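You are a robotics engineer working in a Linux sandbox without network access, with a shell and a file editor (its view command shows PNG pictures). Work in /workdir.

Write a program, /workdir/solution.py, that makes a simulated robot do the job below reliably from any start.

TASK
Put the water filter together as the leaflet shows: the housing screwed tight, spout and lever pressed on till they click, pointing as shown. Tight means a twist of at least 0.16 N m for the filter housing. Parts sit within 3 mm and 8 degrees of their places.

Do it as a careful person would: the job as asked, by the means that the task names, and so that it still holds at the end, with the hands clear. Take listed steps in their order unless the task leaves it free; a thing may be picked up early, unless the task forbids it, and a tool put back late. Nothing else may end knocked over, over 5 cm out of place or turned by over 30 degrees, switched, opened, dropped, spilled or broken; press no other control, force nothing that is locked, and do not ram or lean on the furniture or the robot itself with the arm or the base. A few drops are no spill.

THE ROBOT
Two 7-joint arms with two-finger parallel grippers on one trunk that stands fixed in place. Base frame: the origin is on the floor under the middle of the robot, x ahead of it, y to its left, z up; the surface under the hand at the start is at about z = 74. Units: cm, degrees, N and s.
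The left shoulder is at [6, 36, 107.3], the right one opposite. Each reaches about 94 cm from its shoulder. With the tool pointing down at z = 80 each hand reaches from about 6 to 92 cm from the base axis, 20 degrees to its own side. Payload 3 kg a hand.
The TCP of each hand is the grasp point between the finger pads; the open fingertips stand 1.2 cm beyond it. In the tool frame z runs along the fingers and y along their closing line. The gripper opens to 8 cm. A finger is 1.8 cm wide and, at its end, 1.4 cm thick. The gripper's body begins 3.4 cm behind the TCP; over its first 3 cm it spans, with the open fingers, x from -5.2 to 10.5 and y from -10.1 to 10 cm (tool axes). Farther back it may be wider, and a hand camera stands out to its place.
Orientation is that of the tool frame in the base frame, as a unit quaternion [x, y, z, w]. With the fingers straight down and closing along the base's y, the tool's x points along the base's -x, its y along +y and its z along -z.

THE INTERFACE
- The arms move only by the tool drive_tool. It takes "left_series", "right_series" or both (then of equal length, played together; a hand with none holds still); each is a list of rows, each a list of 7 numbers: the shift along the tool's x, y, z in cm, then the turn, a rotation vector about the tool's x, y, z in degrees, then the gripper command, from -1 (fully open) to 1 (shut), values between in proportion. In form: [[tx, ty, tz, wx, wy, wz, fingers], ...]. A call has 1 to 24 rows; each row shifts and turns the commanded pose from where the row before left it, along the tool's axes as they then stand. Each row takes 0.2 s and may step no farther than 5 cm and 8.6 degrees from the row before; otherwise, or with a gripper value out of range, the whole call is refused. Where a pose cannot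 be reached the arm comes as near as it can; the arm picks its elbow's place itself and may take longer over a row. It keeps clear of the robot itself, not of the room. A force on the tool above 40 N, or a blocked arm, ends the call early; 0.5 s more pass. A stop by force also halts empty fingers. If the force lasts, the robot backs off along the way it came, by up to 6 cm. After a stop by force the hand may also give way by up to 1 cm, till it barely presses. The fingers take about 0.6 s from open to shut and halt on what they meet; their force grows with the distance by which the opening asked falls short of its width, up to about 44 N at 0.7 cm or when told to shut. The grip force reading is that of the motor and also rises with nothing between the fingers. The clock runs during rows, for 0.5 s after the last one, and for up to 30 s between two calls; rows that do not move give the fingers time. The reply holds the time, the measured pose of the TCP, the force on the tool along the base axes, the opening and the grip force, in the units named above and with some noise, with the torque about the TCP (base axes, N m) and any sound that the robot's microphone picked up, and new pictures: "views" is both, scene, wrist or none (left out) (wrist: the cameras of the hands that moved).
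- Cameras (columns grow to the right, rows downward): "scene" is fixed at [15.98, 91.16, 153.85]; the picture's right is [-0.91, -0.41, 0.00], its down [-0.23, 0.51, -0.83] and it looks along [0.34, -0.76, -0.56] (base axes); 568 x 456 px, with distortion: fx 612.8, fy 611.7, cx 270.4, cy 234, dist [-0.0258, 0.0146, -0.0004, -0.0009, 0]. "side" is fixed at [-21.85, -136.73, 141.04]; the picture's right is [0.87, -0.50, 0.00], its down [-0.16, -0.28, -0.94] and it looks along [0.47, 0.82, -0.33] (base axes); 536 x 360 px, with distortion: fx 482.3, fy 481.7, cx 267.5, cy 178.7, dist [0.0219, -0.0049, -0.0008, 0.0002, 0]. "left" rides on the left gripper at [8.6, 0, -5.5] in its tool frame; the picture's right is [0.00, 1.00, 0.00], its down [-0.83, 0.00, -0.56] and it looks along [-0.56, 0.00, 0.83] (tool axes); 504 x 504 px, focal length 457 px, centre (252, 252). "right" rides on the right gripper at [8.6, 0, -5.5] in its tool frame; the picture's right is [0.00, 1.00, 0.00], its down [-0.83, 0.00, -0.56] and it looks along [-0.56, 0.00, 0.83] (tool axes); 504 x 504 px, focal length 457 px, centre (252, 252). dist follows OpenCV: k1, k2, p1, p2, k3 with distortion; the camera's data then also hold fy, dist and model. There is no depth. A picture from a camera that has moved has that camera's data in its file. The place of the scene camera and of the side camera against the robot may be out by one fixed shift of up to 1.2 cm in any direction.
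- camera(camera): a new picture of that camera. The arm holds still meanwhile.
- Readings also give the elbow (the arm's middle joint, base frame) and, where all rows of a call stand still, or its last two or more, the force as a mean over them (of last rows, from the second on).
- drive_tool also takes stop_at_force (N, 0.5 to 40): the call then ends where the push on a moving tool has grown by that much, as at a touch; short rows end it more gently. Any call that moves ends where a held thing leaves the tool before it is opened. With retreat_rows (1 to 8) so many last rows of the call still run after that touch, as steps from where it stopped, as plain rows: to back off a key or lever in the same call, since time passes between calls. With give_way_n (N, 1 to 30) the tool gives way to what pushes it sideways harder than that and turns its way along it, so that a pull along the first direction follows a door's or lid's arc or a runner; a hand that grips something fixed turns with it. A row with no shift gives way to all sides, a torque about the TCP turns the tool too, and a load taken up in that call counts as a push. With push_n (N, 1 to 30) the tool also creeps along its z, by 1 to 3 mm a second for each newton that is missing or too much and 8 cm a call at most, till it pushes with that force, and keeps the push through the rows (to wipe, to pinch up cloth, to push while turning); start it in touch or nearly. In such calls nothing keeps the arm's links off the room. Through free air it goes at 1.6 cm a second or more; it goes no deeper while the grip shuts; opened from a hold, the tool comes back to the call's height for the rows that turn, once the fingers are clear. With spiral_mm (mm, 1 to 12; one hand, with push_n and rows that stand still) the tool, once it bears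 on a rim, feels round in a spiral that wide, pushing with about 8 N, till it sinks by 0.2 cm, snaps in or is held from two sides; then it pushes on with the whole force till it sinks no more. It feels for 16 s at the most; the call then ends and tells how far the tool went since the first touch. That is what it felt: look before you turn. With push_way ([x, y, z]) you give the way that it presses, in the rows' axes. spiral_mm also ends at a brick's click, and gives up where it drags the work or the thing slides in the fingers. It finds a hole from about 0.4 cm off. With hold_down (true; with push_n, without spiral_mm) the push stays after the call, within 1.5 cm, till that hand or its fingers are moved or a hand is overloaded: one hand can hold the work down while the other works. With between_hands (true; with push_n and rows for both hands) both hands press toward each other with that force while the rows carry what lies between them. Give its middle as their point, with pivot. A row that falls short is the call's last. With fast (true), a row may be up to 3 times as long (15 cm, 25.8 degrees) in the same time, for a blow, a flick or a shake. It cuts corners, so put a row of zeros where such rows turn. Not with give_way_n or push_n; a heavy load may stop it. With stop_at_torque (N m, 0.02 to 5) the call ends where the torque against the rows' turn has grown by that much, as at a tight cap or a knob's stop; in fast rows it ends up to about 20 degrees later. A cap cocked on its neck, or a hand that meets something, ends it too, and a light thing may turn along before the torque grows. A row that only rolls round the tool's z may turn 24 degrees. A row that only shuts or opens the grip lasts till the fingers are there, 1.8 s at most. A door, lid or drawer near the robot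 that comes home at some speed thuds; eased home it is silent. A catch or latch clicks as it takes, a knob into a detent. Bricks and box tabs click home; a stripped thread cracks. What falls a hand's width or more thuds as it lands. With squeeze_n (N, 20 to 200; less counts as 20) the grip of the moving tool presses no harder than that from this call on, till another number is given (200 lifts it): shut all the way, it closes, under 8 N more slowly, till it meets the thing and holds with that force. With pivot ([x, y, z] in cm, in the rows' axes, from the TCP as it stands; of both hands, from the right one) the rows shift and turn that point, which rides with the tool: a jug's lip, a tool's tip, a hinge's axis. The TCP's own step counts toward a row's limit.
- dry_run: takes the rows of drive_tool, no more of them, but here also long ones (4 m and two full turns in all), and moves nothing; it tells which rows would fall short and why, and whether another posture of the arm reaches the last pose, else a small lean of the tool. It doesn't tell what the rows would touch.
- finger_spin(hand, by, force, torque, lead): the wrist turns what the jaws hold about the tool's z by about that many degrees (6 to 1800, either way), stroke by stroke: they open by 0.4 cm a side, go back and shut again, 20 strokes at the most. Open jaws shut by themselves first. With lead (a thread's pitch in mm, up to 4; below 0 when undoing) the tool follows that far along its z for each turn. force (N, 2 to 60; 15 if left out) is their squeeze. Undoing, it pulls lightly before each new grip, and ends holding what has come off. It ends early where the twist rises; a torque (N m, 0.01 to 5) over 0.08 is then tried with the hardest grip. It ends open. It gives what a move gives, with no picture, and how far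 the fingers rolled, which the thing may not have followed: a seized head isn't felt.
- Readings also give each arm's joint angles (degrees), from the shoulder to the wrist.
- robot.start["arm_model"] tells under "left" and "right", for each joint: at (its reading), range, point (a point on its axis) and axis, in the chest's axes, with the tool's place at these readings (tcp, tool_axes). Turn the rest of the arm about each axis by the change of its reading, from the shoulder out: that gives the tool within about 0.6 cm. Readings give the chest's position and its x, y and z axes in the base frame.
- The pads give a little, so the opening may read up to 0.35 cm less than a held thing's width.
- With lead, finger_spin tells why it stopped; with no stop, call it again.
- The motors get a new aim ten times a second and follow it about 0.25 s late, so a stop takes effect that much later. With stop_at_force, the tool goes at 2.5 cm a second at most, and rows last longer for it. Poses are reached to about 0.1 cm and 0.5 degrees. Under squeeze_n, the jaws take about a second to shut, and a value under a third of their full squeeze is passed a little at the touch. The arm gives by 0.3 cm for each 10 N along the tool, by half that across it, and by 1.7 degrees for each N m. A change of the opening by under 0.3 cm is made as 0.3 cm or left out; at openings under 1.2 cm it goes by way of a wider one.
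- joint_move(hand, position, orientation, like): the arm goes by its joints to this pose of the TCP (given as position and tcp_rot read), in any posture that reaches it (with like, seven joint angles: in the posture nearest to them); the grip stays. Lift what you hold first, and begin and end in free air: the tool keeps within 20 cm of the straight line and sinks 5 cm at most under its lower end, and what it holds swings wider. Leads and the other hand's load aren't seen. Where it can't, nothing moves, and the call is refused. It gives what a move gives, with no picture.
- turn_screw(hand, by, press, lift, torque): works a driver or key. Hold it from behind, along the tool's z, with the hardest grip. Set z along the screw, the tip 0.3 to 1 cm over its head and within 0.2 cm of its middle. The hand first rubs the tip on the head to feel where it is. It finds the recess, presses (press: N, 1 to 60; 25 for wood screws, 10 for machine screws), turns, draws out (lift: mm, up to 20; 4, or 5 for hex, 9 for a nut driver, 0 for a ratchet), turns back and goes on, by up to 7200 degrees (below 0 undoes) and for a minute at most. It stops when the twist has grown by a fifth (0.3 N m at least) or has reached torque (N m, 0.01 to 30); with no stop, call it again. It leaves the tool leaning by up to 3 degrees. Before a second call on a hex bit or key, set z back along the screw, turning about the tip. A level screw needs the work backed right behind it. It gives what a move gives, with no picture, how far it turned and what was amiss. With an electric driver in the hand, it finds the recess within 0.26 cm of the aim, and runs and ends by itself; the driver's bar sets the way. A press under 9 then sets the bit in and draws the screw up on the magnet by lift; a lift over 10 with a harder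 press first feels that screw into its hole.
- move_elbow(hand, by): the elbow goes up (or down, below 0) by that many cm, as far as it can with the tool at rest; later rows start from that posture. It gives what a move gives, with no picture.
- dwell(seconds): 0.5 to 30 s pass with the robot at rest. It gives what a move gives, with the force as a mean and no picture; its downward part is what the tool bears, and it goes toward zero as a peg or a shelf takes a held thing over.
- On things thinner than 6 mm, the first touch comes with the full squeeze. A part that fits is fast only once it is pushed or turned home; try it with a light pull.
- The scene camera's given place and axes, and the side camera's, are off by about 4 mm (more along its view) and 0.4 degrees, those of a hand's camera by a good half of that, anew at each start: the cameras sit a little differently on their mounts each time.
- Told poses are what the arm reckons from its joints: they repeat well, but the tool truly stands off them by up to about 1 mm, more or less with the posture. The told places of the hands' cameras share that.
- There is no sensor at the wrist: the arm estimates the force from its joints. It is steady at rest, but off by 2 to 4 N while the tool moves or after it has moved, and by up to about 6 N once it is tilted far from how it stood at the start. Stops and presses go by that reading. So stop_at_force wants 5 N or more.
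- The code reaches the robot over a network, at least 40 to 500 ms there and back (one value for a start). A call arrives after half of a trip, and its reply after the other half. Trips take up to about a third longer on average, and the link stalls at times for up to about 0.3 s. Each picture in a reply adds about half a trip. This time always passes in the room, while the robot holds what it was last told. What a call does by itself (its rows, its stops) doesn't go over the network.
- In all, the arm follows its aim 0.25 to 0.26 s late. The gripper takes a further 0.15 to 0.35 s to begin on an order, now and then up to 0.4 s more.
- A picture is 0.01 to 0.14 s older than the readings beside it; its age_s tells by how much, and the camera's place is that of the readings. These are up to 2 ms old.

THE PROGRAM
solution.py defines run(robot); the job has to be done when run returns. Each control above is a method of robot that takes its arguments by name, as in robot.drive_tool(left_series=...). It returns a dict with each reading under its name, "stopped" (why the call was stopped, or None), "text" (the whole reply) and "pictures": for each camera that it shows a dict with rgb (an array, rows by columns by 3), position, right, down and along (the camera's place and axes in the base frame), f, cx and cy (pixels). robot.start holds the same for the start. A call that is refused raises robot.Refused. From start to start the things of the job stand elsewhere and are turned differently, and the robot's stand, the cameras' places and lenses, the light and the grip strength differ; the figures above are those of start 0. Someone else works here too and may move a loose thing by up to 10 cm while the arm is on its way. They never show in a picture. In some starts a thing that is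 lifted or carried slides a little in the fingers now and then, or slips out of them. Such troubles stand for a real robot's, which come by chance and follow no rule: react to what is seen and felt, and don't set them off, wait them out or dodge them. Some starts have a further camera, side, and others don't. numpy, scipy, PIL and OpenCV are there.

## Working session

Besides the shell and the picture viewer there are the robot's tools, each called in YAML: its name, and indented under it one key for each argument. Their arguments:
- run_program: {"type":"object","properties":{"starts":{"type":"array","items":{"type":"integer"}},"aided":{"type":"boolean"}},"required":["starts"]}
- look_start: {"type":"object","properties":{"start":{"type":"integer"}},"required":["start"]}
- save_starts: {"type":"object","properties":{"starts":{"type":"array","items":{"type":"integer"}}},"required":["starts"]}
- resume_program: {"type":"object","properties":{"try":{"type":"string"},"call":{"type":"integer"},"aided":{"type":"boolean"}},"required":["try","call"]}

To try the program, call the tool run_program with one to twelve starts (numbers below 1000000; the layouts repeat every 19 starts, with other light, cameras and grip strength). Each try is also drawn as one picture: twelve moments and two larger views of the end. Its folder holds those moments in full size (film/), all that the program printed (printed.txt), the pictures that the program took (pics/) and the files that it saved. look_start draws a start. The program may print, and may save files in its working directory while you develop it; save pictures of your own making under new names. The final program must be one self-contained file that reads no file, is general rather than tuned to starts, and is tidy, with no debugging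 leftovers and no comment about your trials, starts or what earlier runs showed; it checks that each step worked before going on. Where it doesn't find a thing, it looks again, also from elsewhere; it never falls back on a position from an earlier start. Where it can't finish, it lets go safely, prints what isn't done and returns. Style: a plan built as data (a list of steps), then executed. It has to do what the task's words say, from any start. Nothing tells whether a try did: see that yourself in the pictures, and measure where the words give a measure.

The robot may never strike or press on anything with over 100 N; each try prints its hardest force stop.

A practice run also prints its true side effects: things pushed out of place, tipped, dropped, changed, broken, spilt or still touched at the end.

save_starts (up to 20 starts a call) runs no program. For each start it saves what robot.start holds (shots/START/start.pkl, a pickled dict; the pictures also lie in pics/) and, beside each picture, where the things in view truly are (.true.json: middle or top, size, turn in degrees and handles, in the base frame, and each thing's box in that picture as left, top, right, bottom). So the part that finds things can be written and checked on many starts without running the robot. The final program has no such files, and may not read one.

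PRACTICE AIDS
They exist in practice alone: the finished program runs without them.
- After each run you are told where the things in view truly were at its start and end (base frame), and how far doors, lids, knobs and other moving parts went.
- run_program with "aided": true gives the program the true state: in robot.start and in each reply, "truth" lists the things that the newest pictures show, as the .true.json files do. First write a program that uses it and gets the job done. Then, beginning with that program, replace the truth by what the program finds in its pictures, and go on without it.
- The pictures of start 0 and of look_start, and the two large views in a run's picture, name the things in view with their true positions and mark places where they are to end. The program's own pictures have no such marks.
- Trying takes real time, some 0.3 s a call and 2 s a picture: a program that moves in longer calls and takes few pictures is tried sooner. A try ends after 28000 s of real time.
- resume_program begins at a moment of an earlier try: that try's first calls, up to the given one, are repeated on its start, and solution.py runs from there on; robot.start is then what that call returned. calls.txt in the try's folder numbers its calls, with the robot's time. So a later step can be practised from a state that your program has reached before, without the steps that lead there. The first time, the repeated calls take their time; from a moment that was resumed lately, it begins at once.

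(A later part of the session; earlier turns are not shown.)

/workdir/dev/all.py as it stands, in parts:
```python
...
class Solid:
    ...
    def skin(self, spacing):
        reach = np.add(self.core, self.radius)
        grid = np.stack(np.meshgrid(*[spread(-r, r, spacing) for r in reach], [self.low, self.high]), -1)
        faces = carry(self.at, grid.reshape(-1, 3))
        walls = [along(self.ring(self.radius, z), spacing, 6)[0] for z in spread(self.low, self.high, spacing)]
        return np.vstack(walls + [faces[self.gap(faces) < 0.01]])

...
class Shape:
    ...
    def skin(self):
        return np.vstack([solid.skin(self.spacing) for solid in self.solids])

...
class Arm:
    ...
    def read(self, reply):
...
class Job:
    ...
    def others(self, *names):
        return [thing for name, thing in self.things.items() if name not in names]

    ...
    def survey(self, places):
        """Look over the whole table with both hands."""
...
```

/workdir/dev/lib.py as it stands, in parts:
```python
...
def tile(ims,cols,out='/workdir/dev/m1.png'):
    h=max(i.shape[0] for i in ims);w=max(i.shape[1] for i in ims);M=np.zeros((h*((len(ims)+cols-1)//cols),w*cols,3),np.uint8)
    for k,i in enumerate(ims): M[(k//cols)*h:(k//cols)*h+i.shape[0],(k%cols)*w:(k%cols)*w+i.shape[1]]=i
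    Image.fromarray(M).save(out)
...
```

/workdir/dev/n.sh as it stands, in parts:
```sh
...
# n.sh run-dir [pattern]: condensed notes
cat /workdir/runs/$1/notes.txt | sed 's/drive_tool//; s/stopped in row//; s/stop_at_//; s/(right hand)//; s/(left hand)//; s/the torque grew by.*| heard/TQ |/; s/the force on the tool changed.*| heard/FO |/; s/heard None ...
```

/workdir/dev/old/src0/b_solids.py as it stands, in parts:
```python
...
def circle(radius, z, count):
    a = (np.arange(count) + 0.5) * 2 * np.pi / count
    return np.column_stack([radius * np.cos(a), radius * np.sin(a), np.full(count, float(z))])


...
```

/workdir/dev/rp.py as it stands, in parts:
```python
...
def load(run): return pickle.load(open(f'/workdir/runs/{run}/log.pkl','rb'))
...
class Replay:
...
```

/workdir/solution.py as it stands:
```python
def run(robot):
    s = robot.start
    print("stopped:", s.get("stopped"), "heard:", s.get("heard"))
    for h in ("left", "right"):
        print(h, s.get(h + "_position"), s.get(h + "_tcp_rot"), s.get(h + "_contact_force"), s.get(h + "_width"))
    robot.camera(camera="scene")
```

resume_program:
  try: "044_start123"
  call: 89

```text
start 123: the program ran to its end; ended at 141 s after 1 calls; force stops 0; side effects: none; picture: runs/047_start123/film.png
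truly, at the start (base frame, cm): water filter base middle [53.9, 7.4, 76.9], turned 10.0 degrees; rubber seal middle [44.1, 21.6, 74.6], turned 122.0 degrees; carbon cartridge middle [33.8, 6.9, 77.6], turned -56.0 degrees; pleated sleeve middle [37.2, 31.5, 78.2], turned 124.0 degrees; cartridge stopper middle [51.6, -21.0, 75.3], turned 65.0 degrees; filter housing middle [46.7, -9.9, 77.6], turned 84.0 degrees; filter spout middle [33.3, -14.6, 81.1], turned -104.0 degrees; filter lever middle [30.3, 16.6, 74.9], turned 174.0 degrees; upper tier middle [52.5, -35.0, 75.6], turned -180.0 degrees; leaflet middle [77.6, 11.5, 87.3], turned -92.0 degrees; divider middle [36.5, -37.9, 77.0], turned -180.0 degrees; spout stand middle [34.5, -10.1, 75.3], turned -104.0 degrees; inner lid middle [52.5, -44.5, 74.9], turned -180.0 degrees; divider middle [36.5, -42.1, 77.0], turned -180.0 degrees; divider rack middle [36.5, -40.0, 75.1], turned -90.0 degrees; sesame brittle packet middle [43.5, 46.8, 75.3], turned -2.0 degrees
truly, at the end (base frame, cm): water filter base middle [53.3, 5.1, 76.9], turned 28.0 degrees; rubber seal middle [50.9, 2.8, 77.2], turned 123.0 degrees; carbon cartridge middle [50.8, 2.8, 81.4], turned -41.0 degrees; pleated sleeve middle [39.8, -27.7, 76.5], turned 151.0 degrees; cartridge stopper middle [51.6, -21.0, 75.3], turned 65.0 degrees; filter housing middle [48.1, -10.0, 77.6], turned -6.0 degrees; filter spout middle [33.3, -14.6, 81.1], turned -104.0 degrees; filter lever middle [30.3, 16.6, 74.9], turned 174.0 degrees; spout stand middle [34.5, -10.1, 75.3], turned -104.0 degrees; upper tier middle [52.5, -35.0, 75.6], turned -180.0 degrees; divider middle [36.5, -37.9, 77.0], turned -180.0 degrees; divider rack middle [36.5,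 -40.0, 75.1], turned -90.0 degrees; divider middle [36.5, -42.1, 77.0], turned -180.0 degrees; sesame brittle packet middle [43.5, 46.8, 75.3], turned -2.0 degrees; inner lid middle [52.5, -44.5, 74.9], turned -180.0 degrees; leaflet middle [77.6, 11.5, 87.3], turned -92.0 degrees
stopped: stopped in row 15 (right hand): the held thing left the tool; the commanded pose is now the measured one heard: None
left [37.93, 52.0, 108.03] [0.0, 1.0, 0.0, 0.0] [-1.2, 3.1, 0.0] 4.4
right [46.71, -14.61, 89.97] [0.01, 1.0, -0.002, 0.006] [-0.2, -2.6, -1.4] 0.0
```

resume_program:
  try: "044_start123"
  call: 106

```text
start 123: the program ran to its end; ended at 174 s after 1 calls; force stops 0; side effects: none; picture: runs/048_start123/film.png
truly, at the start (base frame, cm): water filter base middle [53.9, 7.4, 76.9], turned 10.0 degrees; rubber seal middle [44.1, 21.6, 74.6], turned 122.0 degrees; carbon cartridge middle [33.8, 6.9, 77.6], turned -56.0 degrees; pleated sleeve middle [37.2, 31.5, 78.2], turned 124.0 degrees; cartridge stopper middle [51.6, -21.0, 75.3], turned 65.0 degrees; filter housing middle [46.7, -9.9, 77.6], turned 84.0 degrees; filter spout middle [33.3, -14.6, 81.1], turned -104.0 degrees; filter lever middle [30.3, 16.6, 74.9], turned 174.0 degrees; upper tier middle [52.5, -35.0, 75.6], turned -180.0 degrees; leaflet middle [77.6, 11.5, 87.3], turned -92.0 degrees; divider middle [36.5, -37.9, 77.0], turned -180.0 degrees; spout stand middle [34.5, -10.1, 75.3], turned -104.0 degrees; inner lid middle [52.5, -44.5, 74.9], turned -180.0 degrees; divider middle [36.5, -42.1, 77.0], turned -180.0 degrees; divider rack middle [36.5, -40.0, 75.1], turned -90.0 degrees; sesame brittle packet middle [43.5, 46.8, 75.3], turned -2.0 degrees
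truly, at the end (base frame, cm): water filter base middle [53.4, 5.1, 76.9], turned 28.0 degrees; rubber seal middle [50.9, 2.8, 77.2], turned 123.0 degrees; carbon cartridge middle [50.8, 2.7, 81.4], turned -40.0 degrees; pleated sleeve middle [32.8, 18.1, 76.5], turned -176.0 degrees; cartridge stopper middle [51.6, -21.0, 75.3], turned 65.0 degrees; filter housing middle [40.6, -1.1, 77.6], turned -130.0 degrees; filter spout middle [33.3, -14.6, 81.1], turned -104.0 degrees; filter lever middle [26.6, 17.4, 74.9], turned 169.0 degrees; divider middle [36.5, -37.9, 77.0], turned -180.0 degrees; divider rack middle [36.5, -40.0, 75.1], turned -90.0 degrees; divider middle [36.5, -42.1, 77.0], turned -180.0 degrees; upper tier middle [52.5, -35.0, 75.6], turned -180.0 degrees; spout stand middle [34.5, -10.1, 75.3], turned -104.0 degrees; inner lid middle [52.5, -44.5, 74.9], turned -180.0 degrees; sesame brittle packet middle [43.5, 46.8, 75.3], turned -2.0 degrees; teal mailer right inner wall middle [38.5, 56.8, 74.1], turned to 0.0 degrees (shut 90.0, open 0.0)
truly, parts that move: teal mailer right inner wall turns from 90 (shut) to 0 (open) degrees: 0 at the start, 0 to 0 on the way, 0 at the end; teal mailer right wall top turns from 90 (shut) to 0 (open) degrees: 0 at the start, 0 to 0 on the way, 0 at the end; teal mailer right outer wall turns from 90 (shut) to 0 (open) degrees: -0 at the start, -0 to -0 on the way, -0 at the end; teal mailer right back ear turns from 90 (shut) to 0 (open) degrees: 0 at the start, 0 to 0 on the way, 0 at the end; teal mailer right lid wing turns from 90 (shut) to 0 (open) degrees: 0 at the start, 0 to 0 on the way, 0 at the end
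stopped: None heard: None
left [37.95, 51.96, 108.01] [0.0, 1.0, 0.0, 0.0] [-1.8, 0.2, -0.8] 4.4
right [39.34, -26.99, 85.09] [0.896, -0.192, -0.397, -0.06] [-1.6, -1.0, 1.1] 0.0
```

```bash
cd /workdir/dev && cp final_044.py ../solution.py; cat n.sh; for d in /workdir/runs/0[2-4]*_*; do [ -f $d/notes.txt ] && grep -H "SLID" $d/notes.txt; done | grep -v "SLID seal" | sed 's#/workdir/runs/##; s#/notes.txt##' | awk '$NF>0.3' | cut -c1-130 | head -120
```

```text
#!/bin/bash
# n.sh run-dir [pattern]: condensed notes
cat /workdir/runs/$1/notes.txt | sed 's/drive_tool//; s/stopped in row//; s/stop_at_//; s/(right hand)//; s/(left hand)//; s/the torque grew by.*| heard/TQ |/; s/the force on the tool changed.*| heard/FO |/; s/heard None//; s/true yaw/Y/; s/| None//g; s/, .push_way.: [^]]*]//' | grep -E "${2:-.}" | cut -c1-${3:-230}
021_start61:160  279.5   SLID housing [ 0.06 -0.11 -0.26] tilt 0 z 83.5 w 3.8
021_start61:207  377.3   SLID spout [-0.02  0.13 -0.22] tilt 3 z 85.1 w 0.9
021_start62:184  337.9   SLID housing [-0.06  0.09 -0.23] tilt 0 z 83.4 w 3.83
021_start63: 48   75.3   SLID cartridge [ 0.17 -0.03 -0.19] tilt 1 z 85.3 w 3.35
021_start63:153  258.1   SLID housing [ 0.2  -0.16 -0.14] tilt 0 z 83.5 w 3.85
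021_start63:160  276.8   SLID housing [ 0.2  -0.13 -0.26] tilt 0 z 83.5 w 3.8
021_start63:167  296.3   SLID housing [ 0.1  -0.15 -0.26] tilt 0 z 83.5 w 3.8
021_start63:174  314.6   SLID housing [ 0.17 -0.15 -0.2 ] tilt 0 z 83.4 w 3.85
021_start63:181  332.4   SLID housing [ 0.23 -0.12 -0.25] tilt 0 z 83.4 w 3.85
021_start63:183  338.6   SLID housing [-0.25  0.04  0.  ] tilt 0 z 83.3 w 3.85
021_start66:169  301.1   SLID housing [ 0.35  0.02 -0.1 ] tilt 0 z 83.1 w 3.8
021_start66:195  345.2   SLID spout [ 0.3   0.05 -0.02] tilt 15 z 82.6 w 0.9
021_start66:196  350.7   SLID spout [ 0.32 -0.03  0.16] tilt 21 z 82.3 w 0.9
023_start63:141  233.5   SLID housing [ 0.26 -0.08 -0.25] tilt 0 z 83.5 w 3.8
023_start63:147  250.3   SLID housing [ 0.19 -0.12 -0.39] tilt 0 z 83.3 w 3.8
023_start63:153  269.5   SLID housing [0.32 0.18 0.5 ] tilt 0 z 83.2 w 3.8
023_start63:170  300.7   SLID spout [-0.7   0.19 -0.88] tilt 19 z 88.1 w 0.9
026_start63:122  196.9   SLID housing [-0.09  0.2   0.17] tilt 0 z 82.7 w 3.8
027_start67:140  249.5   SLID housing [-0.08  0.04  0.25] tilt 0 z 94.4 w 3.84
027_start67:218  408.3   SLID lever [-0.3   0.09  0.06] tilt 3 z 79.5 w 2.39
027_start67:223  421.6   SLID lever [ 0.33 -0.01 -0.14] tilt 13 z 78.1 w 2.4
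027_start67:225  426.1   SLID lever [ 0.03  0.03 -0.26] tilt 1 z 82.3 w 2.4
027_start67:248  468.4   SLID lever [ 0.09  0.03 -0.28] tilt 0 z 77.1 w 2.4
027_start72:113  208.2   SLID housing [-0.27 -0.03  0.47] tilt 3 z 82.4 w 3.8
027_start72:139  252.8   SLID housing [-0.08  0.02  0.36] tilt 0 z 82.8 w 3.83
027_start74:179  399.9   SLID spout [-0.13  0.16 -0.77] tilt 2 z 83.1 w 0.91
027_start75:205  411.8   SLID spout [-0.13  0.27 -0.2 ] tilt 2 z 83.4 w 0.87
032_start69: 45   91.3   SLID cartridge [-0.02  0.01  2.14] tilt 0 z 77.7 w 3.23
032_start69:129  284.9   SLID housing [ 0.02 -0.26  0.02] tilt 2 z 82.5 w 3.84
032_start76:172  282.8   SLID housing [ 0.05 -0.26  0.03] tilt 90 z 79.7 w 3.84
033_start80:106  205.8   SLID housing [ 0.15 -0.14  0.19] tilt 90 z 79.7 w 3.8
033_start82:108  198.2   SLID housing [-0.17  0.22  0.23] tilt 90 z 79.6 w 3.84
033_start82:124  229.0   SLID housing [-0.41  0.   -0.04] tilt 1 z 82.8 w 3.84
033_start83: 87  167.2   SLID stopper [0.02 0.04 0.52] tilt 0 z 88.4 w 1.64
034_start84:111  260.1   SLID spout [ 0.22  0.09 -0.52] tilt 4 z 82.6 w 0.8
034_start84:186  410.4   SLID spout [0.37 0.   0.05] tilt 93 z 77.0 w 0.8
034_start84:191  422.3   SLID spout [-0.02  0.02 -0.47] tilt 105 z 75.9 w 0.8
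034_start84:202  439.4   SLID spout [ 1.24 -0.03  1.17] tilt 93 z 77.0 w 0.83
034_start84:213  472.2   SLID spout [-0.44  0.1   0.3 ] tilt 1 z 82.6 w 0.8
034_start84:225  502.0   SLID spout [-0.19  0.06  0.18] tilt 3 z 82.4 w 0.8
034_start85: 44   97.0   SLID spout [ 0.25 -0.03 -0.39] tilt 3 z 83.8 w 0.9
034_start86: 44  106.8   SLID spout [ 0.15 -0.06 -0.4 ] tilt 3 z 83.8 w 0.9
034_start86:105  235.7   SLID lever [ 0.23  0.12 -0.13] tilt 2 z 77.1 w 2.42
035_start88:220  398.0   SLID stopper [ 0.66 -0.05  0.02] tilt 1 z 77.5 w 1.68
035_start90:216  416.8   SLID spout [-0.09 -0.05  0.31] tilt 93 z 76.9 w 0.82
035_start90:227  465.3   SLID spout [-0.48  0.16  0.75] tilt 3 z 84.3 w 0.79
035_start90:241  498.1   SLID spout [-0.63  0.3   0.34] tilt 3 z 84.6 w 0.79
035_start90:253  530.8   SLID spout [-0.31  0.35  0.4 ] tilt 3 z 84.4 w 0.79
035_start91:221  434.8   SLID spout [ 0.1  -0.08 -0.26] tilt 0 z 85.5 w 0.88
037_start101:327  639.6   SLID lever [-0.55  0.12  0.13] tilt 90 z 77.2 w 2.56
037_start101:340  662.4   SLID lever [ 0.57 -0.61 -0.46] tilt 89 z 79.0 w 1.78
037_start101:382  744.7   SLID lever [-0.71  0.07  0.14] tilt 91 z 77.2 w 2.56
037_start101:393  773.1   SLID lever [-0.78 -0.5   0.49] tilt 88 z 78.4 w 1.73
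037_start102:169  289.0   SLID housing [0.05 0.1  0.23] tilt 90 z 79.7 w 3.81
037_start103:148  312.4   SLID sleeve [ 0.27 -0.02 -0.02] tilt 180 z 80.4 w 4.92
037_start103:354  782.1   SLID spout [ 0.19 -0.04 -0.2 ] tilt 0 z 87.2 w 0.92
042_start117:109  176.2   SLID housing [0.13 0.36 0.42] tilt 90 z 79.7 w 3.9
042_start118: 43   79.7   SLID cartridge [ 0.23 -0.06  2.16] tilt 1 z 77.7 w 3.28
042_start118:207  414.4   SLID lever [0.85 0.33 2.46] tilt 4 z 75.0 w 2.45
045_start119: 68  115.1   SLID sleeve [-6.08 -0.82 12.76] tilt 26 z 78.9 w 3.92
045_start119:230  398.0   SLID lever [-0.25 -0.   -0.01] tilt 0 z 77.1 w 2.38
045_start119:232  404.6   SLID lever [ 0.24 -0.09  0.05] tilt 1 z 82.0 w 2.38
045_start122: 82  134.7   SLID sleeve [-6.32  8.12 14.78] tilt 89 z 76.9 w 4.0
045_start122:116  221.4   SLID sleeve [0.33 0.07 0.14] tilt 90 z 78.7 w 4.9
045_start123: 69  133.6   SLID sleeve [0.23 0.05 3.14] tilt 0 z 88.3 w 4.86
045_start123: 79  153.7   SLID sleeve [ 1.07 -0.16 -0.15] tilt 16 z 88.4 w 4.86
045_start123: 89  174.8   SLID sleeve [ 0.76  0.06 -0.28] tilt 29 z 89.0 w 4.86
045_start123: 91  176.4   SLID sleeve [ 0.98  0.04 -0.69] tilt 34 z 88.6 w 4.86
045_start123: 92  178.1   SLID sleeve [ 0.41  0.01 -0.57] tilt 44 z 87.5 w 4.86
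045_start123: 95  181.8   SLID sleeve [ 0.77 -0.01 -2.33] tilt 80 z 87.4 w 4.86
045_start123: 96  183.4   SLID sleeve [-0.05  0.08 -0.42] tilt 86 z 87.5 w 4.86
045_start123: 97  200.6   SLID sleeve [-0.07  0.01 -0.31] tilt 90 z 87.6 w 4.86
```

```bash
cd /workdir/dev && ./n.sh 045_start123 '.' 190 | awk '$1>=62 && $1<=135' | grep -v "note \(stand\|housing\|stopper\|lever\|spout\)" | head -70; ./n.sh 042_start118 '.' 190 | awk '($1>=38 && $1<=56)||($1>=203 && $1<=222)' | head -40
```

```text
 63  122.5   note sleeve [37.32 31.44 78.2 ] h0.0 l0.1 ERR [ 0.12 -0.06  0.  ] Y 124.0 tilt 0 sup 0.66 score 1.56
 68  129.3   load sleeve [37.31 31.46 80.45] h0.0 l0.9 ERR [ 0.11 -0.04 -0.05] Y 124.0 tilt 0 sup 1.36 w 4.91 inhand [0.09 0.01 5.7 ]
 68  129.3 SEAT
 69  133.6   SLID sleeve [0.23 0.05 3.14] tilt 0 z 88.3 w 4.86
 69  133.6   MOVED water filter base [-0.5 -3.   0. ] to [52.6, 4.2, 76.9] tilt 0 dyaw 23.0 hand 16
 69  133.6   MOVED rubber seal [ 0.3 -4.1  0. ] to [50.3, 1.6, 77.2] tilt 1 dyaw 23.0 hand 16
 69  133.6   MOVED carbon cartridge [ 0.3 -4.2  0.1] to [50.3, 1.5, 81.5] tilt 2 dyaw 25.0 hand 12
 70  133.6 TROUBLE in seat the base is not where it was
 71  135.0 LOOK_FOR
 71  135.0 LOOK_NEAR
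 77  143.2   note base [52.84  3.98 76.9 ] h32.9 l0.0 ERR [ 0.24 -0.22 -0.  ] Y 33.0 tilt 0 sup 0.46 score 1.16
 77  143.2 SEAT
 79  153.7   SLID sleeve [ 1.07 -0.16 -0.15] tilt 16 z 88.4 w 4.86
 79  153.7   MOVED water filter base [-1.6  1.9  0. ] to [51.0, 6.1, 76.9] tilt 0 dyaw -24.0 hand 17
 79  153.7   MOVED rubber seal [-2.4  3.1  0. ] to [47.9, 4.7, 77.2] tilt 0 dyaw -25.0 hand 16
 79  153.7   MOVED carbon cartridge [-2.3  3.2  0.1] to [48.0, 4.9, 81.5] tilt 5 dyaw -24.0 hand 12
 79  153.7   MOVED filter housing [-4.9  9.8  1.6] to [41.8, -0.1, 79.2] tilt 122 dyaw 115.0 hand 16
 80  153.7 TROUBLE in seat the base is not where it was
 81  155.0   MOVED filter housing [  0.9 -10.9  -1.6] to [42.7, -11.0, 77.6] tilt 90 dyaw 57.0 hand 24
 81  155.0 LOOK_FOR
 81  155.0 LOOK_NEAR
 82  156.1   MOVED filter housing [ -3.7 -14.8   0. ] to [39.0, -25.8, 77.6] tilt 90 dyaw 0.0 hand 39
 87  163.0   note base [51.24  5.97 76.9 ] h8.8 l0.0 ERR [ 0.24 -0.13 -0.  ] Y 9.0 tilt 0 sup 0.39 score 1.04
 87  163.0 SEAT
 89  174.8   SLID sleeve [ 0.76  0.06 -0.28] tilt 29 z 89.0 w 4.86
 89  174.8   MOVED filter housing [ 5.  12.4  0. ] to [43.8, -14.0, 77.6] tilt 90 dyaw -91.0 hand 25
 90  174.8   note base [51.1   6.12 76.9 ] h9.0 l0.0 ERR [ 0.1   0.02 -0.  ] Y 9.0 tilt 0 sup 0.40 score 1.04
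 90  174.8   load sleeve [47.73  4.23 92.04] h38.9 l13.7 ERR [1.13 0.93 3.04] Y 160.0 tilt 29 sup 1.08 w 4.86 inhand [1.59 0.   5.19]
 91  176.4   SLID sleeve [ 0.98  0.04 -0.69] tilt 34 z 88.6 w 4.86
 92  178.1   SLID sleeve [ 0.41  0.01 -0.57] tilt 44 z 87.5 w 4.86
 93  178.1   note base [51.08  6.12 76.9 ] h9.1 l0.0 ERR [ 0.08  0.02 -0.  ] Y 9.0 tilt 0 sup 0.39 score 1.07
 93  178.1   load sleeve [48.09  4.65 89.95] h40.5 l0.2 ERR [1.89 1.45 2.45] Y 157.0 tilt 44 sup 0.79 w 4.86 inhand [ 1.57 -0.04  5.19]
 95  181.8   SLID sleeve [ 0.77 -0.01 -2.33] tilt 80 z 87.4 w 4.86
 95  181.8    *  {'force': 6} |  9 : FO  z 89.06 F [-1.8, -1.0, 0.5] T [-0.1, -0.1, 0.13] w 4.86 j7 28.2 base [51.0, 6.1] 9.0 sleeve [-6.2 -1.9 13.4] y128 t80
 96  183.4   SLID sleeve [-0.05  0.08 -0.42] tilt 86 z 87.5 w 4.86
 96  183.4    *  {'force': 12} |  5 : FO  z 88.74 F [-0.9, -0.8, 0.0] T [-0.14, -0.07, 0.13] w 4.86 j7 28.6 base [51.0, 6.1] 9.0 sleeve [-6.3 -1.8 13.5] y124 t86
 97  200.6   SLID sleeve [-0.07  0.01 -0.31] tilt 90 z 87.6 w 4.86
 97  200.6    *  {'push_n': 8, 'spiral_mm': 3}  |  z 88.49 F [-3.3, -2.5, 8.6] T [-0.39, -0.17, 0.09] w 4.86 j7 26.6 base [51.0, 6.1] 9.0 sleeve [-6.3 -1.7 13.6] y122 t90
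 97  200.6 TROUBLE in seat the sleeve does not go down to its seat
 98  201.8 SET_DOWN
100  206.8   load sleeve [51.09 16.96 79.88] h43.1 l0.1 ERR [ 2.79  2.56 -0.32] Y 133.0 tilt 90 sup 0.15 w 4.86 inhand [ 1.57 -0.01  5.19]
102  211.0   note sleeve [50.88 17.   78.2 ] h45.0 l0.0 ERR [ 2.58  2.6  -2.  ] Y 133.0 tilt 90 sup 0.12 score 0.11
103  212.2   MOVED pleated sleeve [-0.8  1.3 -1.7] to [47.3, 15.8, 76.5] tilt 90 dyaw -22.0 hand 5
104  213.9   SET at lean 0 base [51.0, 6.1] 9.0 sleeve [-2.1 11.1  2.5] y102 t90
104  213.9 TAKE sleeve left tilt 0 worth 5.2
110  224.9 TROUBLE in take the sleeve is not where it was
112  227.0 LOOK_FOR
112  227.0 LOOK_NEAR
117  234.1   note base [51.25  5.94 76.9 ] h9.1 l0.0 ERR [ 0.25 -0.16 -0.  ] Y 9.0 tilt 0 sup 0.70 score 1.62
117  234.1   note sleeve [47.51 15.63 76.51] h24.5 l90.0 ERR [ 0.21 -0.17  0.01] Y 111.0 tilt 90 sup 0.65 score 1.57
117  234.1 TAKE sleeve left tilt 45 worth 3.1
121  243.0   note sleeve [47.43 15.76 76.52] h-69.3 l90.0 ERR [ 0.13 -0.04  0.02] Y 111.0 tilt 90 sup 0.73 score 1.62
126  250.0   load sleeve [47.59 15.88 78.65] h-69.3 l89.9 ERR [ 0.39  0.08 -0.15] Y 110.0 tilt 90 sup 1.67 w 4.91 inhand [4.5  0.04 5.11]
126  250.0 SET_DOWN
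129  265.1   load sleeve [46.92 20.9  80.15] h164.8 l0.4 ERR [-0.08 -0.    0.25] Y -92.0 tilt 0 sup 0.53 w 4.91 inhand [4.48 0.04 5.16]
131  268.9    *  {'force': 5} |  10 : FO  z 81.1 F [-1.7, -0.4, -0.8] T [0.13, 0.02, -0.16] w 4.91 j7 -164.2 base [51.0, 6.1] 9.0 sleeve [-1.6 16.2  4.2] y-101 t0
131  268.9   note sleeve [46.88 21.   78.2 ] h165.0 l0.0 ERR [-0.12  0.1  -1.7 ] Y -92.0 tilt 0 sup 0.40 score 0.29
133  271.7   SET at lean 0 base [51.0, 6.1] 9.0 sleeve [-1.6 16.2  4.2] y-101 t0
133  271.7 TAKE sleeve left tilt 0 worth 5.2
 39   72.0   note cartridge [49.57 14.98 77.63] h-28.2 l0.1 ERR [ 0.07 -0.02  0.03] Y 80.0 tilt 0 sup 0.74 score 1.67
 43   79.7   SLID cartridge [ 0.23 -0.06  2.16] tilt 1 z 77.7 w 3.28
 44   79.7   load cartridge [49.55 15.02 77.59] h-27.6 l0.6 ERR [ 0.15 -0.08 -0.11] Y 76.0 tilt 1 sup 1.68 w 3.28 inhand [0.11 0.02 6.71]
 44   79.7 SEAT
 46   83.9   note base [66.24  0.15 76.9 ] h82.8 l0.0 ERR [ 0.14 -0.05  0.  ] Y 83.0 tilt 0 sup 0.58 score 1.68
 46   83.9   load cartridge [66.77 -3.27 85.55] h-37.1 l0.1 ERR [ 0.07 -0.07 -0.05] Y 66.0 tilt 0 sup 1.66 w 3.26 inhand [0.1  0.01 6.71]
 49   87.7   note base [66.22  0.12 76.9 ] h82.8 l0.0 ERR [ 0.12 -0.08  0.  ] Y 83.0 tilt 0 sup 0.55 score 0.93
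 49   87.7   load cartridge [66.66 -3.24 83.98] h-36.8 l0.1 ERR [ 0.06 -0.14 -0.02] Y 66.0 tilt 0 sup 1.66 w 3.26 inhand [0.11 0.01 6.71]
 51   92.9   note cartridge [66.7  -3.27 81.45] h82.8 l0.0 ERR [ 0.1  -0.17 -2.55] Y 66.0 tilt 0 sup 0.30 score 0.96
 54   96.1 SEE_ON_BASE
 54   96.1   note base [66.27  0.15 76.9 ] h82.8 l0.0 ERR [ 0.17 -0.05  0.  ] Y 83.0 tilt 0 sup 0.58 score 0.96
 54   96.1   note cartridge [66.76 -3.26 81.36] h83.7 l0.1 ERR [ 0.16 -0.06 -0.04] Y 66.0 tilt 0 sup 0.73 score 1.50
 54   96.1   seen True
 54   96.1 TAKE sleeve left tilt 0 worth 5.2
203  406.3   note lever [54.89 18.6  74.89] h-12.9 l0.1 ERR [ 0.09  0.   -0.01] Y -14.0 tilt 0 sup 0.54 score 1.21
207  414.4   SLID lever [0.85 0.33 2.46] tilt 4 z 75.0 w 2.45
208  414.4   load lever [54.86 18.56 77.14] h-12.9 l0.2 ERR [-0.14 -1.64  2.24] Y 5.0 tilt 0 sup -0.10 w 2.45 inhand [-0.36  0.01  1.61]
208  414.4 SEAT
209  417.5   SLID lever [-0.09  0.02  0.62] tilt 0 z 74.9 w 0.0
209  417.5    *  {} |  1 : the held thing left the tool; the comman |  z 78.41 F [-0.2, -1.2, 0.7] T [0.39, 0.12, -0.12] w 0.0 j7 -41.5 base [66.1, 0.2] 83.0 lever [18.5 14.4  0.9] y-78 t0
209  417.5 TROUBLE in seat a part slipped out of the left hand
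211  420.5 LOOK_FOR
211  420.5 LOOK_NEAR
216  427.8   note base [66.23  0.1  76.9 ] h82.7 l0.0 ERR [ 0.13 -0.1   0.  ] Y 83.0 tilt 0 sup 0.63 score 1.57
216  427.8   note lever [55.14 20.11 74.9 ] h5.6 l0.0 ERR [ 0.14 -0.09 -0.  ] Y 5.0 tilt 0 sup 0.55 score 1.15
216  427.8 TAKE lever left tilt 15 worth 3.1
220  436.8   note lever [55.09 20.15 74.89] h4.9 l0.1 ERR [ 0.09 -0.05 -0.01] Y 5.0 tilt 0 sup 0.22 score 0.81
```

```bash
cd /workdir/dev && cat lib.py rp.py p1.py q1.py ed.py; ls
```

```text
import sys,glob,pickle,time,os
from PIL import Image
SRC=sorted(glob.glob('/workdir/dev/src/*.py'))
exec(compile(''.join(open(f).read() for f in SRC),'/workdir/dev/all.py','exec'))
open('/workdir/dev/all.py','w').write(''.join(open(f).read() for f in SRC))
np.set_printoptions(precision=3,suppress=True,linewidth=190)
def told(pic): return frame(pic['position'],Rotation.from_matrix(np.array([pic['right'],pic['down'],pic['along']]).T).as_matrix())
def tcp(st,h): return frame(st[h+'_position'],Rotation.from_quat(st[h+'_tcp_rot']).as_matrix())
def tile(ims,cols,out='/workdir/dev/m1.png'):
    h=max(i.shape[0] for i in ims);w=max(i.shape[1] for i in ims);M=np.zeros((h*((len(ims)+cols-1)//cols),w*cols,3),np.uint8)
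    for k,i in enumerate(ims): M[(k//cols)*h:(k//cols)*h+i.shape[0],(k%cols)*w:(k%cols)*w+i.shape[1]]=i
    Image.fromarray(M).save(out)
def overlay(view,things,others=(),size=500,crop=True,solid=True,gamma=.8):
    P=[];C=[]
    for j,t in enumerate(things):
        p=carry(t.pose,t.shape.edges(carry(inverse(t.pose),view.eye))[0]);s=view.shows(view.project(p),0)
        for b in list(others)+view.in_front+list(things)*solid: s[s]=~b.hides(p[s],view.eye)
        P.append(view.project(p[s]));C+=[[(0,255,0),(255,0,255),(255,255,0),(0,255,255)][j%4]]*s.sum()
    P=np.vstack(P);lo=np.zeros(2);n=504
    if crop and len(P):
        n=int(min(504,np.ptp(P,axis=0).max()+24));lo=np.clip(np.round((P.min(0)+P.max(0)-n)/2),0,504-n)
    x,y=lo.astype(int);k=size/n
    im=cv2.resize((255*(view.rgb[y:y+n,x:x+n]/255.)**gamma).astype(np.uint8),(size,size),interpolation=cv2.INTER_CUBIC if k>1 else cv2.INTER_AREA)
    for q,c in zip(P,C): cv2.circle(im,tuple(np.round(((q-lo+.5)*k-.5)*16).astype(int)),13,c,-1,cv2.LINE_AA,4)
    return np.ascontiguousarray(im[::-1,::-1])
NAMES={'rubber seal':SEAL,'carbon cartridge':CARTRIDGE,'pleated sleeve':SLEEVE,'cartridge stopper':STOPPER,'filter housing':HOUSING,'filter spout':SPOUT,'filter lever':LEVER,'water filter base':BASE,'spout stand':STAND}
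CEN={'rubber seal':(0,0,.6),'carbon cartridge':(0,0,3.65),'pleated sleeve':(0,0,4.2),'cartridge stopper':(0,0,1.3),'filter housing':(0,0,6.5),'filter spout':(2.45,0,5.87),'filter lever':(0,-1.05,.9),'water filter base':(0,.9,2.9),'spout stand':(0,0,1.35)}
def trues(truth): return {t['name']:Thing(NAMES[t['name']],frame(t['centre'])@turn(Z,t['yaw'])@turn(Y,t['tilt'])@frame(-np.array(CEN[t['name']]))) for t in truth if t['name'] in NAMES}
def loadviews(*files):
    L=sum([pickle.load(open(f if '/' in f else f'/workdir/runs/{f}/log.pkl','rb')) for f in files],[]);best={'left':(0,CAMERA),'right':(0,CAMERA)};out=[]
    for n,h,st,pic in L:
        if best[h][0]<.88:
            f,s=fit(Thing(Fingers(st[h+'_width']),np.eye(4)),[View(pic,CAMERA,[])],[],np.array([.17,.17,.3,.03,.03,.15]),CAMERA,solid=False)
            if s>max(.75,best[h][0]): best[h]=(s,inverse(f.pose)@CAMERA)
    for n,h,st,pic in L:
        tool=told(pic)@inverse(CAMERA);v=View(pic,tool@best[h][1],[Thing(Fingers(st[h+'_width']),tool)]);v.name,v.h,v.st,v.tool=n,h,st,tool;v.T=trues(st.get('truth') or []);out.append(v)
    return out
import json
def layout(s):
    T={}
    for k in(s%19,s%19+19):
        for f in glob.glob(f'/workdir/shots/{k}/pics/*.true.json'):
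            j=json.load(open(f));j=j['things'] if isinstance(j,dict) else j
            T.update({x.shape:x for x in trues([t for t in j if 'centre' in t]).values()})
    return T
PAL={'table':(200,180,130),'pale':(255,255,255),'glass':(120,220,220),'blue':(0,0,255),'red':(255,0,0),'wood':(150,80,0),'dark':(70,0,90)}
def paintpic(v,op=None):
    im=np.zeros((504,504,3),np.uint8)
    for k,c in PAL.items(): im[v.paints&PAINTS[k]>0]=c
    if op is not None: im[~op]//=3
    return im[::-1,::-1]
# replay helpers: views(run) gives View objects for all camera calls
exec(open('/workdir/dev/lib.py').read())
def load(run): return pickle.load(open(f'/workdir/runs/{run}/log.pkl','rb'))
class Done(BaseException): pass
class Replay:
    class Refused(Exception): pass
    def __init__(s,L,upto=None): s.L=L;s.k=0;s.start=L[0][2];s.upto=upto or len(L)-1
    def __getattr__(s,name):
        def call(**kw):
            s.k+=1
            if s.k>s.upto or s.L[s.k][0]!=name: raise Done((s.k,name))
            if isinstance(s.L[s.k][2],str): raise s.Refused(s.L[s.k][2])
            return s.L[s.k][2]
        return call
def views(run):
    L=load(run);R=Replay(L);A={h:Arm(R,h) for h in('left','right')};out={}
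    for k,(n,kw,o) in enumerate(L):
        if isinstance(o,dict) and 'left_position' in o: last=o
        if n=='camera':
            a=A[kw['camera']];a.load=None;a.read(last);a.load=None if float(last[a.side+'_gripper_force'])<3 else 1;R.k=k-1;v=a.look();v.T={t.shape:t for t in trues([t for t in o.get('truth') or [] if 'centre' in t]).values()};v.tool=a.aim;v.o=last;v.h=a.side;v.w=a.width;out[k]=v
    return out
t0=__import__('time').time()
exec(open('/workdir/dev/lib.py').read());print('import',time.time()-t0,"")
class R: pass
print([(str(s),len(s.grips)) for s in PLAN if isinstance(s,Put)])
for s in range(int(sys.argv[1]),int(sys.argv[2])):
    r=R();r.start=pickle.load(open(f'/workdir/shots/{s}/start.pkl','rb'));J=Job(r);J.survey=lambda *a:None;T=layout(s)
    lf=[t for f in glob.glob(f'/workdir/shots/{s}/pics/*.true.json')+glob.glob(f'/workdir/shots/{s+19}/pics/*.true.json') for t in json.load(open(f))['things'] if t['name']=='leaflet' and abs(t['centre'][1])<25]
    J.leaflets=[Thing(LEAFLET,frame(t['centre'][:2]+[74])@turn(Z,t['yaw']+90)@shift(-9.6)) for t in lf[:1]]
    for n,k in KINDS.items():
        if k.shape in T: J.note(n,T[k.shape])
    if 'stand' in J.things: J.note('spout',Thing(SPOUT,J.things['stand'].pose@IN_STAND))
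    J.top=(GROUND[...,0]>J.things['base'].middle[0]-28)&(GROUND[...,1]<35);out=[];t0=time.time()
    if s==0: print([[round(a.chain.postures([station(x,y*g,p)])[1][0]) for x,y,p in P] for P in STATIONS for a,g in zip(J.arms.values(),(1,-1))],[(round(a.roll_room(1)),round(a.roll_room(-1)),a.joints[6]) for a in J.arms.values()])
    for st in PLAN:
        if not isinstance(st,Put): J.things['housing']=J.things['housing'].moved(shift(z=-.8));continue
        if st.part not in J.things: out.append(st.part+' ?');J.note(st.part,Thing(KINDS[st.part].shape,J.seat_of(st)));continue
        for k in range(3):
            try:
                t=J.things[st.part];A=list(J.arms.values());seat=raised(J.seat_of(st),st.let_go_at)
                leg=J.next_leg(st);w=leg.worth
                a=leg.arm;a.aim=raised(leg.start@leg.grip.tool,2.2);a.joints=a.chain.postures([a.aim])[0][0];a.width=leg.grip.width;t=J.things.pop(st.part);a.load=Thing(t.shape,inverse(leg.grip.tool));a.grip=leg.grip
                leg=J.next_leg(st);fin=leg.to_seat
            except Trouble as e: out.append('FAIL '+str(e));J.note(st.part,Thing(KINDS[st.part].shape,J.seat_of(st)));[setattr(a,'load',None) for a in A];break
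            t1=time.time();p=way_by_rows(a,raised(leg.end,st.looks[0]-st.let_go_at if fin else 2)@leg.grip.tool,J.room())
            out.append(f"{st.part[:4]}{'' if fin else '>'} {a.side[0]}{w:.1f}{'!'*(leg.grip.slack<1)} t{np.degrees(np.arctan2(leg.grip.tool[2,0],-leg.grip.tool[2,2])):.0f} "+('NOWAY' if p is None else f'{len(p)}r z{np.mean(lowest(p,[a.load]))-74:.0f}/{max(lowest(p,[a.load]))-74:.0f} s{max(distance(u,v) for u,v in zip([a.aim]+p,p)):.1f},{max(angle(u,v) for u,v in zip([a.aim]+p,p)):.0f} {time.time()-t1:.1f}s'));J.note(st.part,Thing(t.shape,leg.end));a.load=None
            if fin: break
    print(s,' | '.join(out),round(time.time()-t0,1))
exec(open('/workdir/dev/rp.py').read())
L=load(sys.argv[1])
for k in range(int(sys.argv[2]),int(sys.argv[3])):
    n,kw,o=L[k]
    if isinstance(o,str): print(k,n,np.round(kw['position'],1),'dir',Rotation.from_quat(kw['orientation']).as_matrix()[:,2].round(2),np.round(kw['like']),o);continue
    if n=='camera': print(k,n);continue
    h='left' if 'left_series' in kw or kw.get('hand')=='left' else 'right';p=tcp(o,h)
    t=[l for l in o['text'].split('\n') if not l.startswith(('left_','right_','time','chest','truth'))]
    print(k,n,h,len(kw.get(h+'_series',[])),p[:3,3].round(1),'dir',p[:3,2].round(2),np.round(o[h+'_joint angles']),'elbow',np.round(o[h+'_elbow']),' '.join(t)[:230])
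def sub(f,a,b):
    f='/workdir/dev/src/'+f;s=open(f).read();assert s.count(a)==1,(f,a,s.count(a));open(f,'w').write(s.replace(a,b))
def cut(f,a,b,new):
    f='/workdir/dev/src/'+f;s=open(f).read();i=s.index(a);j=s.index(b,i) if b else len(s);open(f,'w').write(s[:i]+new+s[j:])
all.py
build.sh
c1.py
close.pkl
col.py
drops.pkl
e1.py
e2.py
e28.py
e29.py
e3.py
e30.py
e31.py
e32.py
e33.py
e34.py
e35.py
e36.py
e37.py
e38.py
ed.py
exp_head.py
final_044.py
g1.py
g2.py
g3.py
geo.py
head0.py
k1.py
k2.py
k3.py
k4.py
k5.py
k6.py
k7.py
k8.py
k9.py
leaf_all.png
lever_views.pkl
lib.py
list.py
list.txt
looks_spout.pkl
looks_spout1.pkl
m1.png
m2.png
mont.py
mountL1.npy
n.sh
o1.txt
o2.txt
old
p1.py
p1a.txt
p1b.txt
p2.py
probe.py
q1.py
q10.py
q2.py
q3.py
q4.py
q5.py
q6.py
q7.py
q8.py
q9.py
r1.py
r10.py
r11.py
r2.py
r3.py
r4.py
r5.py
r6.py
r7.py
r8.py
r9.py
rp.py
s1.py
s2.py
s3.py
s4.py
src
src_027
src_035
src_036
src_041
src_v1
sum.sh
t1.py
t2.py
t3.py
t4.py
t5.py
t6.py
t7.py
t8.py
t9.py
tail.py
u1.py
u2.py
u3.py
u4.py
v0.py
w1.py
w2.py
w3.py
w4.py
w5.py
x1.py
x2.py
```

```bash
cd /workdir/dev && cp -r src src_044 && cat > y1.py <<'E'
exec(open('/workdir/dev/rp.py').read())
ims=[]
for r in sys.argv[1:]:
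    L=load(r);R=Replay(L);J=Job(R)
    try: J.survey(STATIONS[0])
    except Done as e: print('done',e)
    im=np.zeros(GROUND.shape[:2]+(3,),np.uint8);im[J.top]=(90,70,40)
    im=cv2.resize(im,None,fx=2,fy=2,interpolation=cv2.INTER_NEAREST)
    px=lambda p:(int((p[1]+75)*4),int((p[0]-15)*4))
    for t in J.others()+J.leaflets:
        for p in t.skin[::3]: cv2.circle(im,px(p),1,(0,200,0),-1)
    for p in J.clutter: cv2.circle(im,px(p),2,{1.5:(255,0,0),3.5:(255,160,0),5.0:(255,255,255)}[round(p[2]-74,1)],-1)
    ims.append(im[::-1,::-1]);print(r,len(J.clutter))
tile(ims,2)
E
python y1.py 045_start123 045_start119 045_start122 045_start128 042_start113 042_start114
```

```text
045_start123 709
045_start119 320
045_start122 420
045_start128 314
042_start113 319
042_start114 295
```

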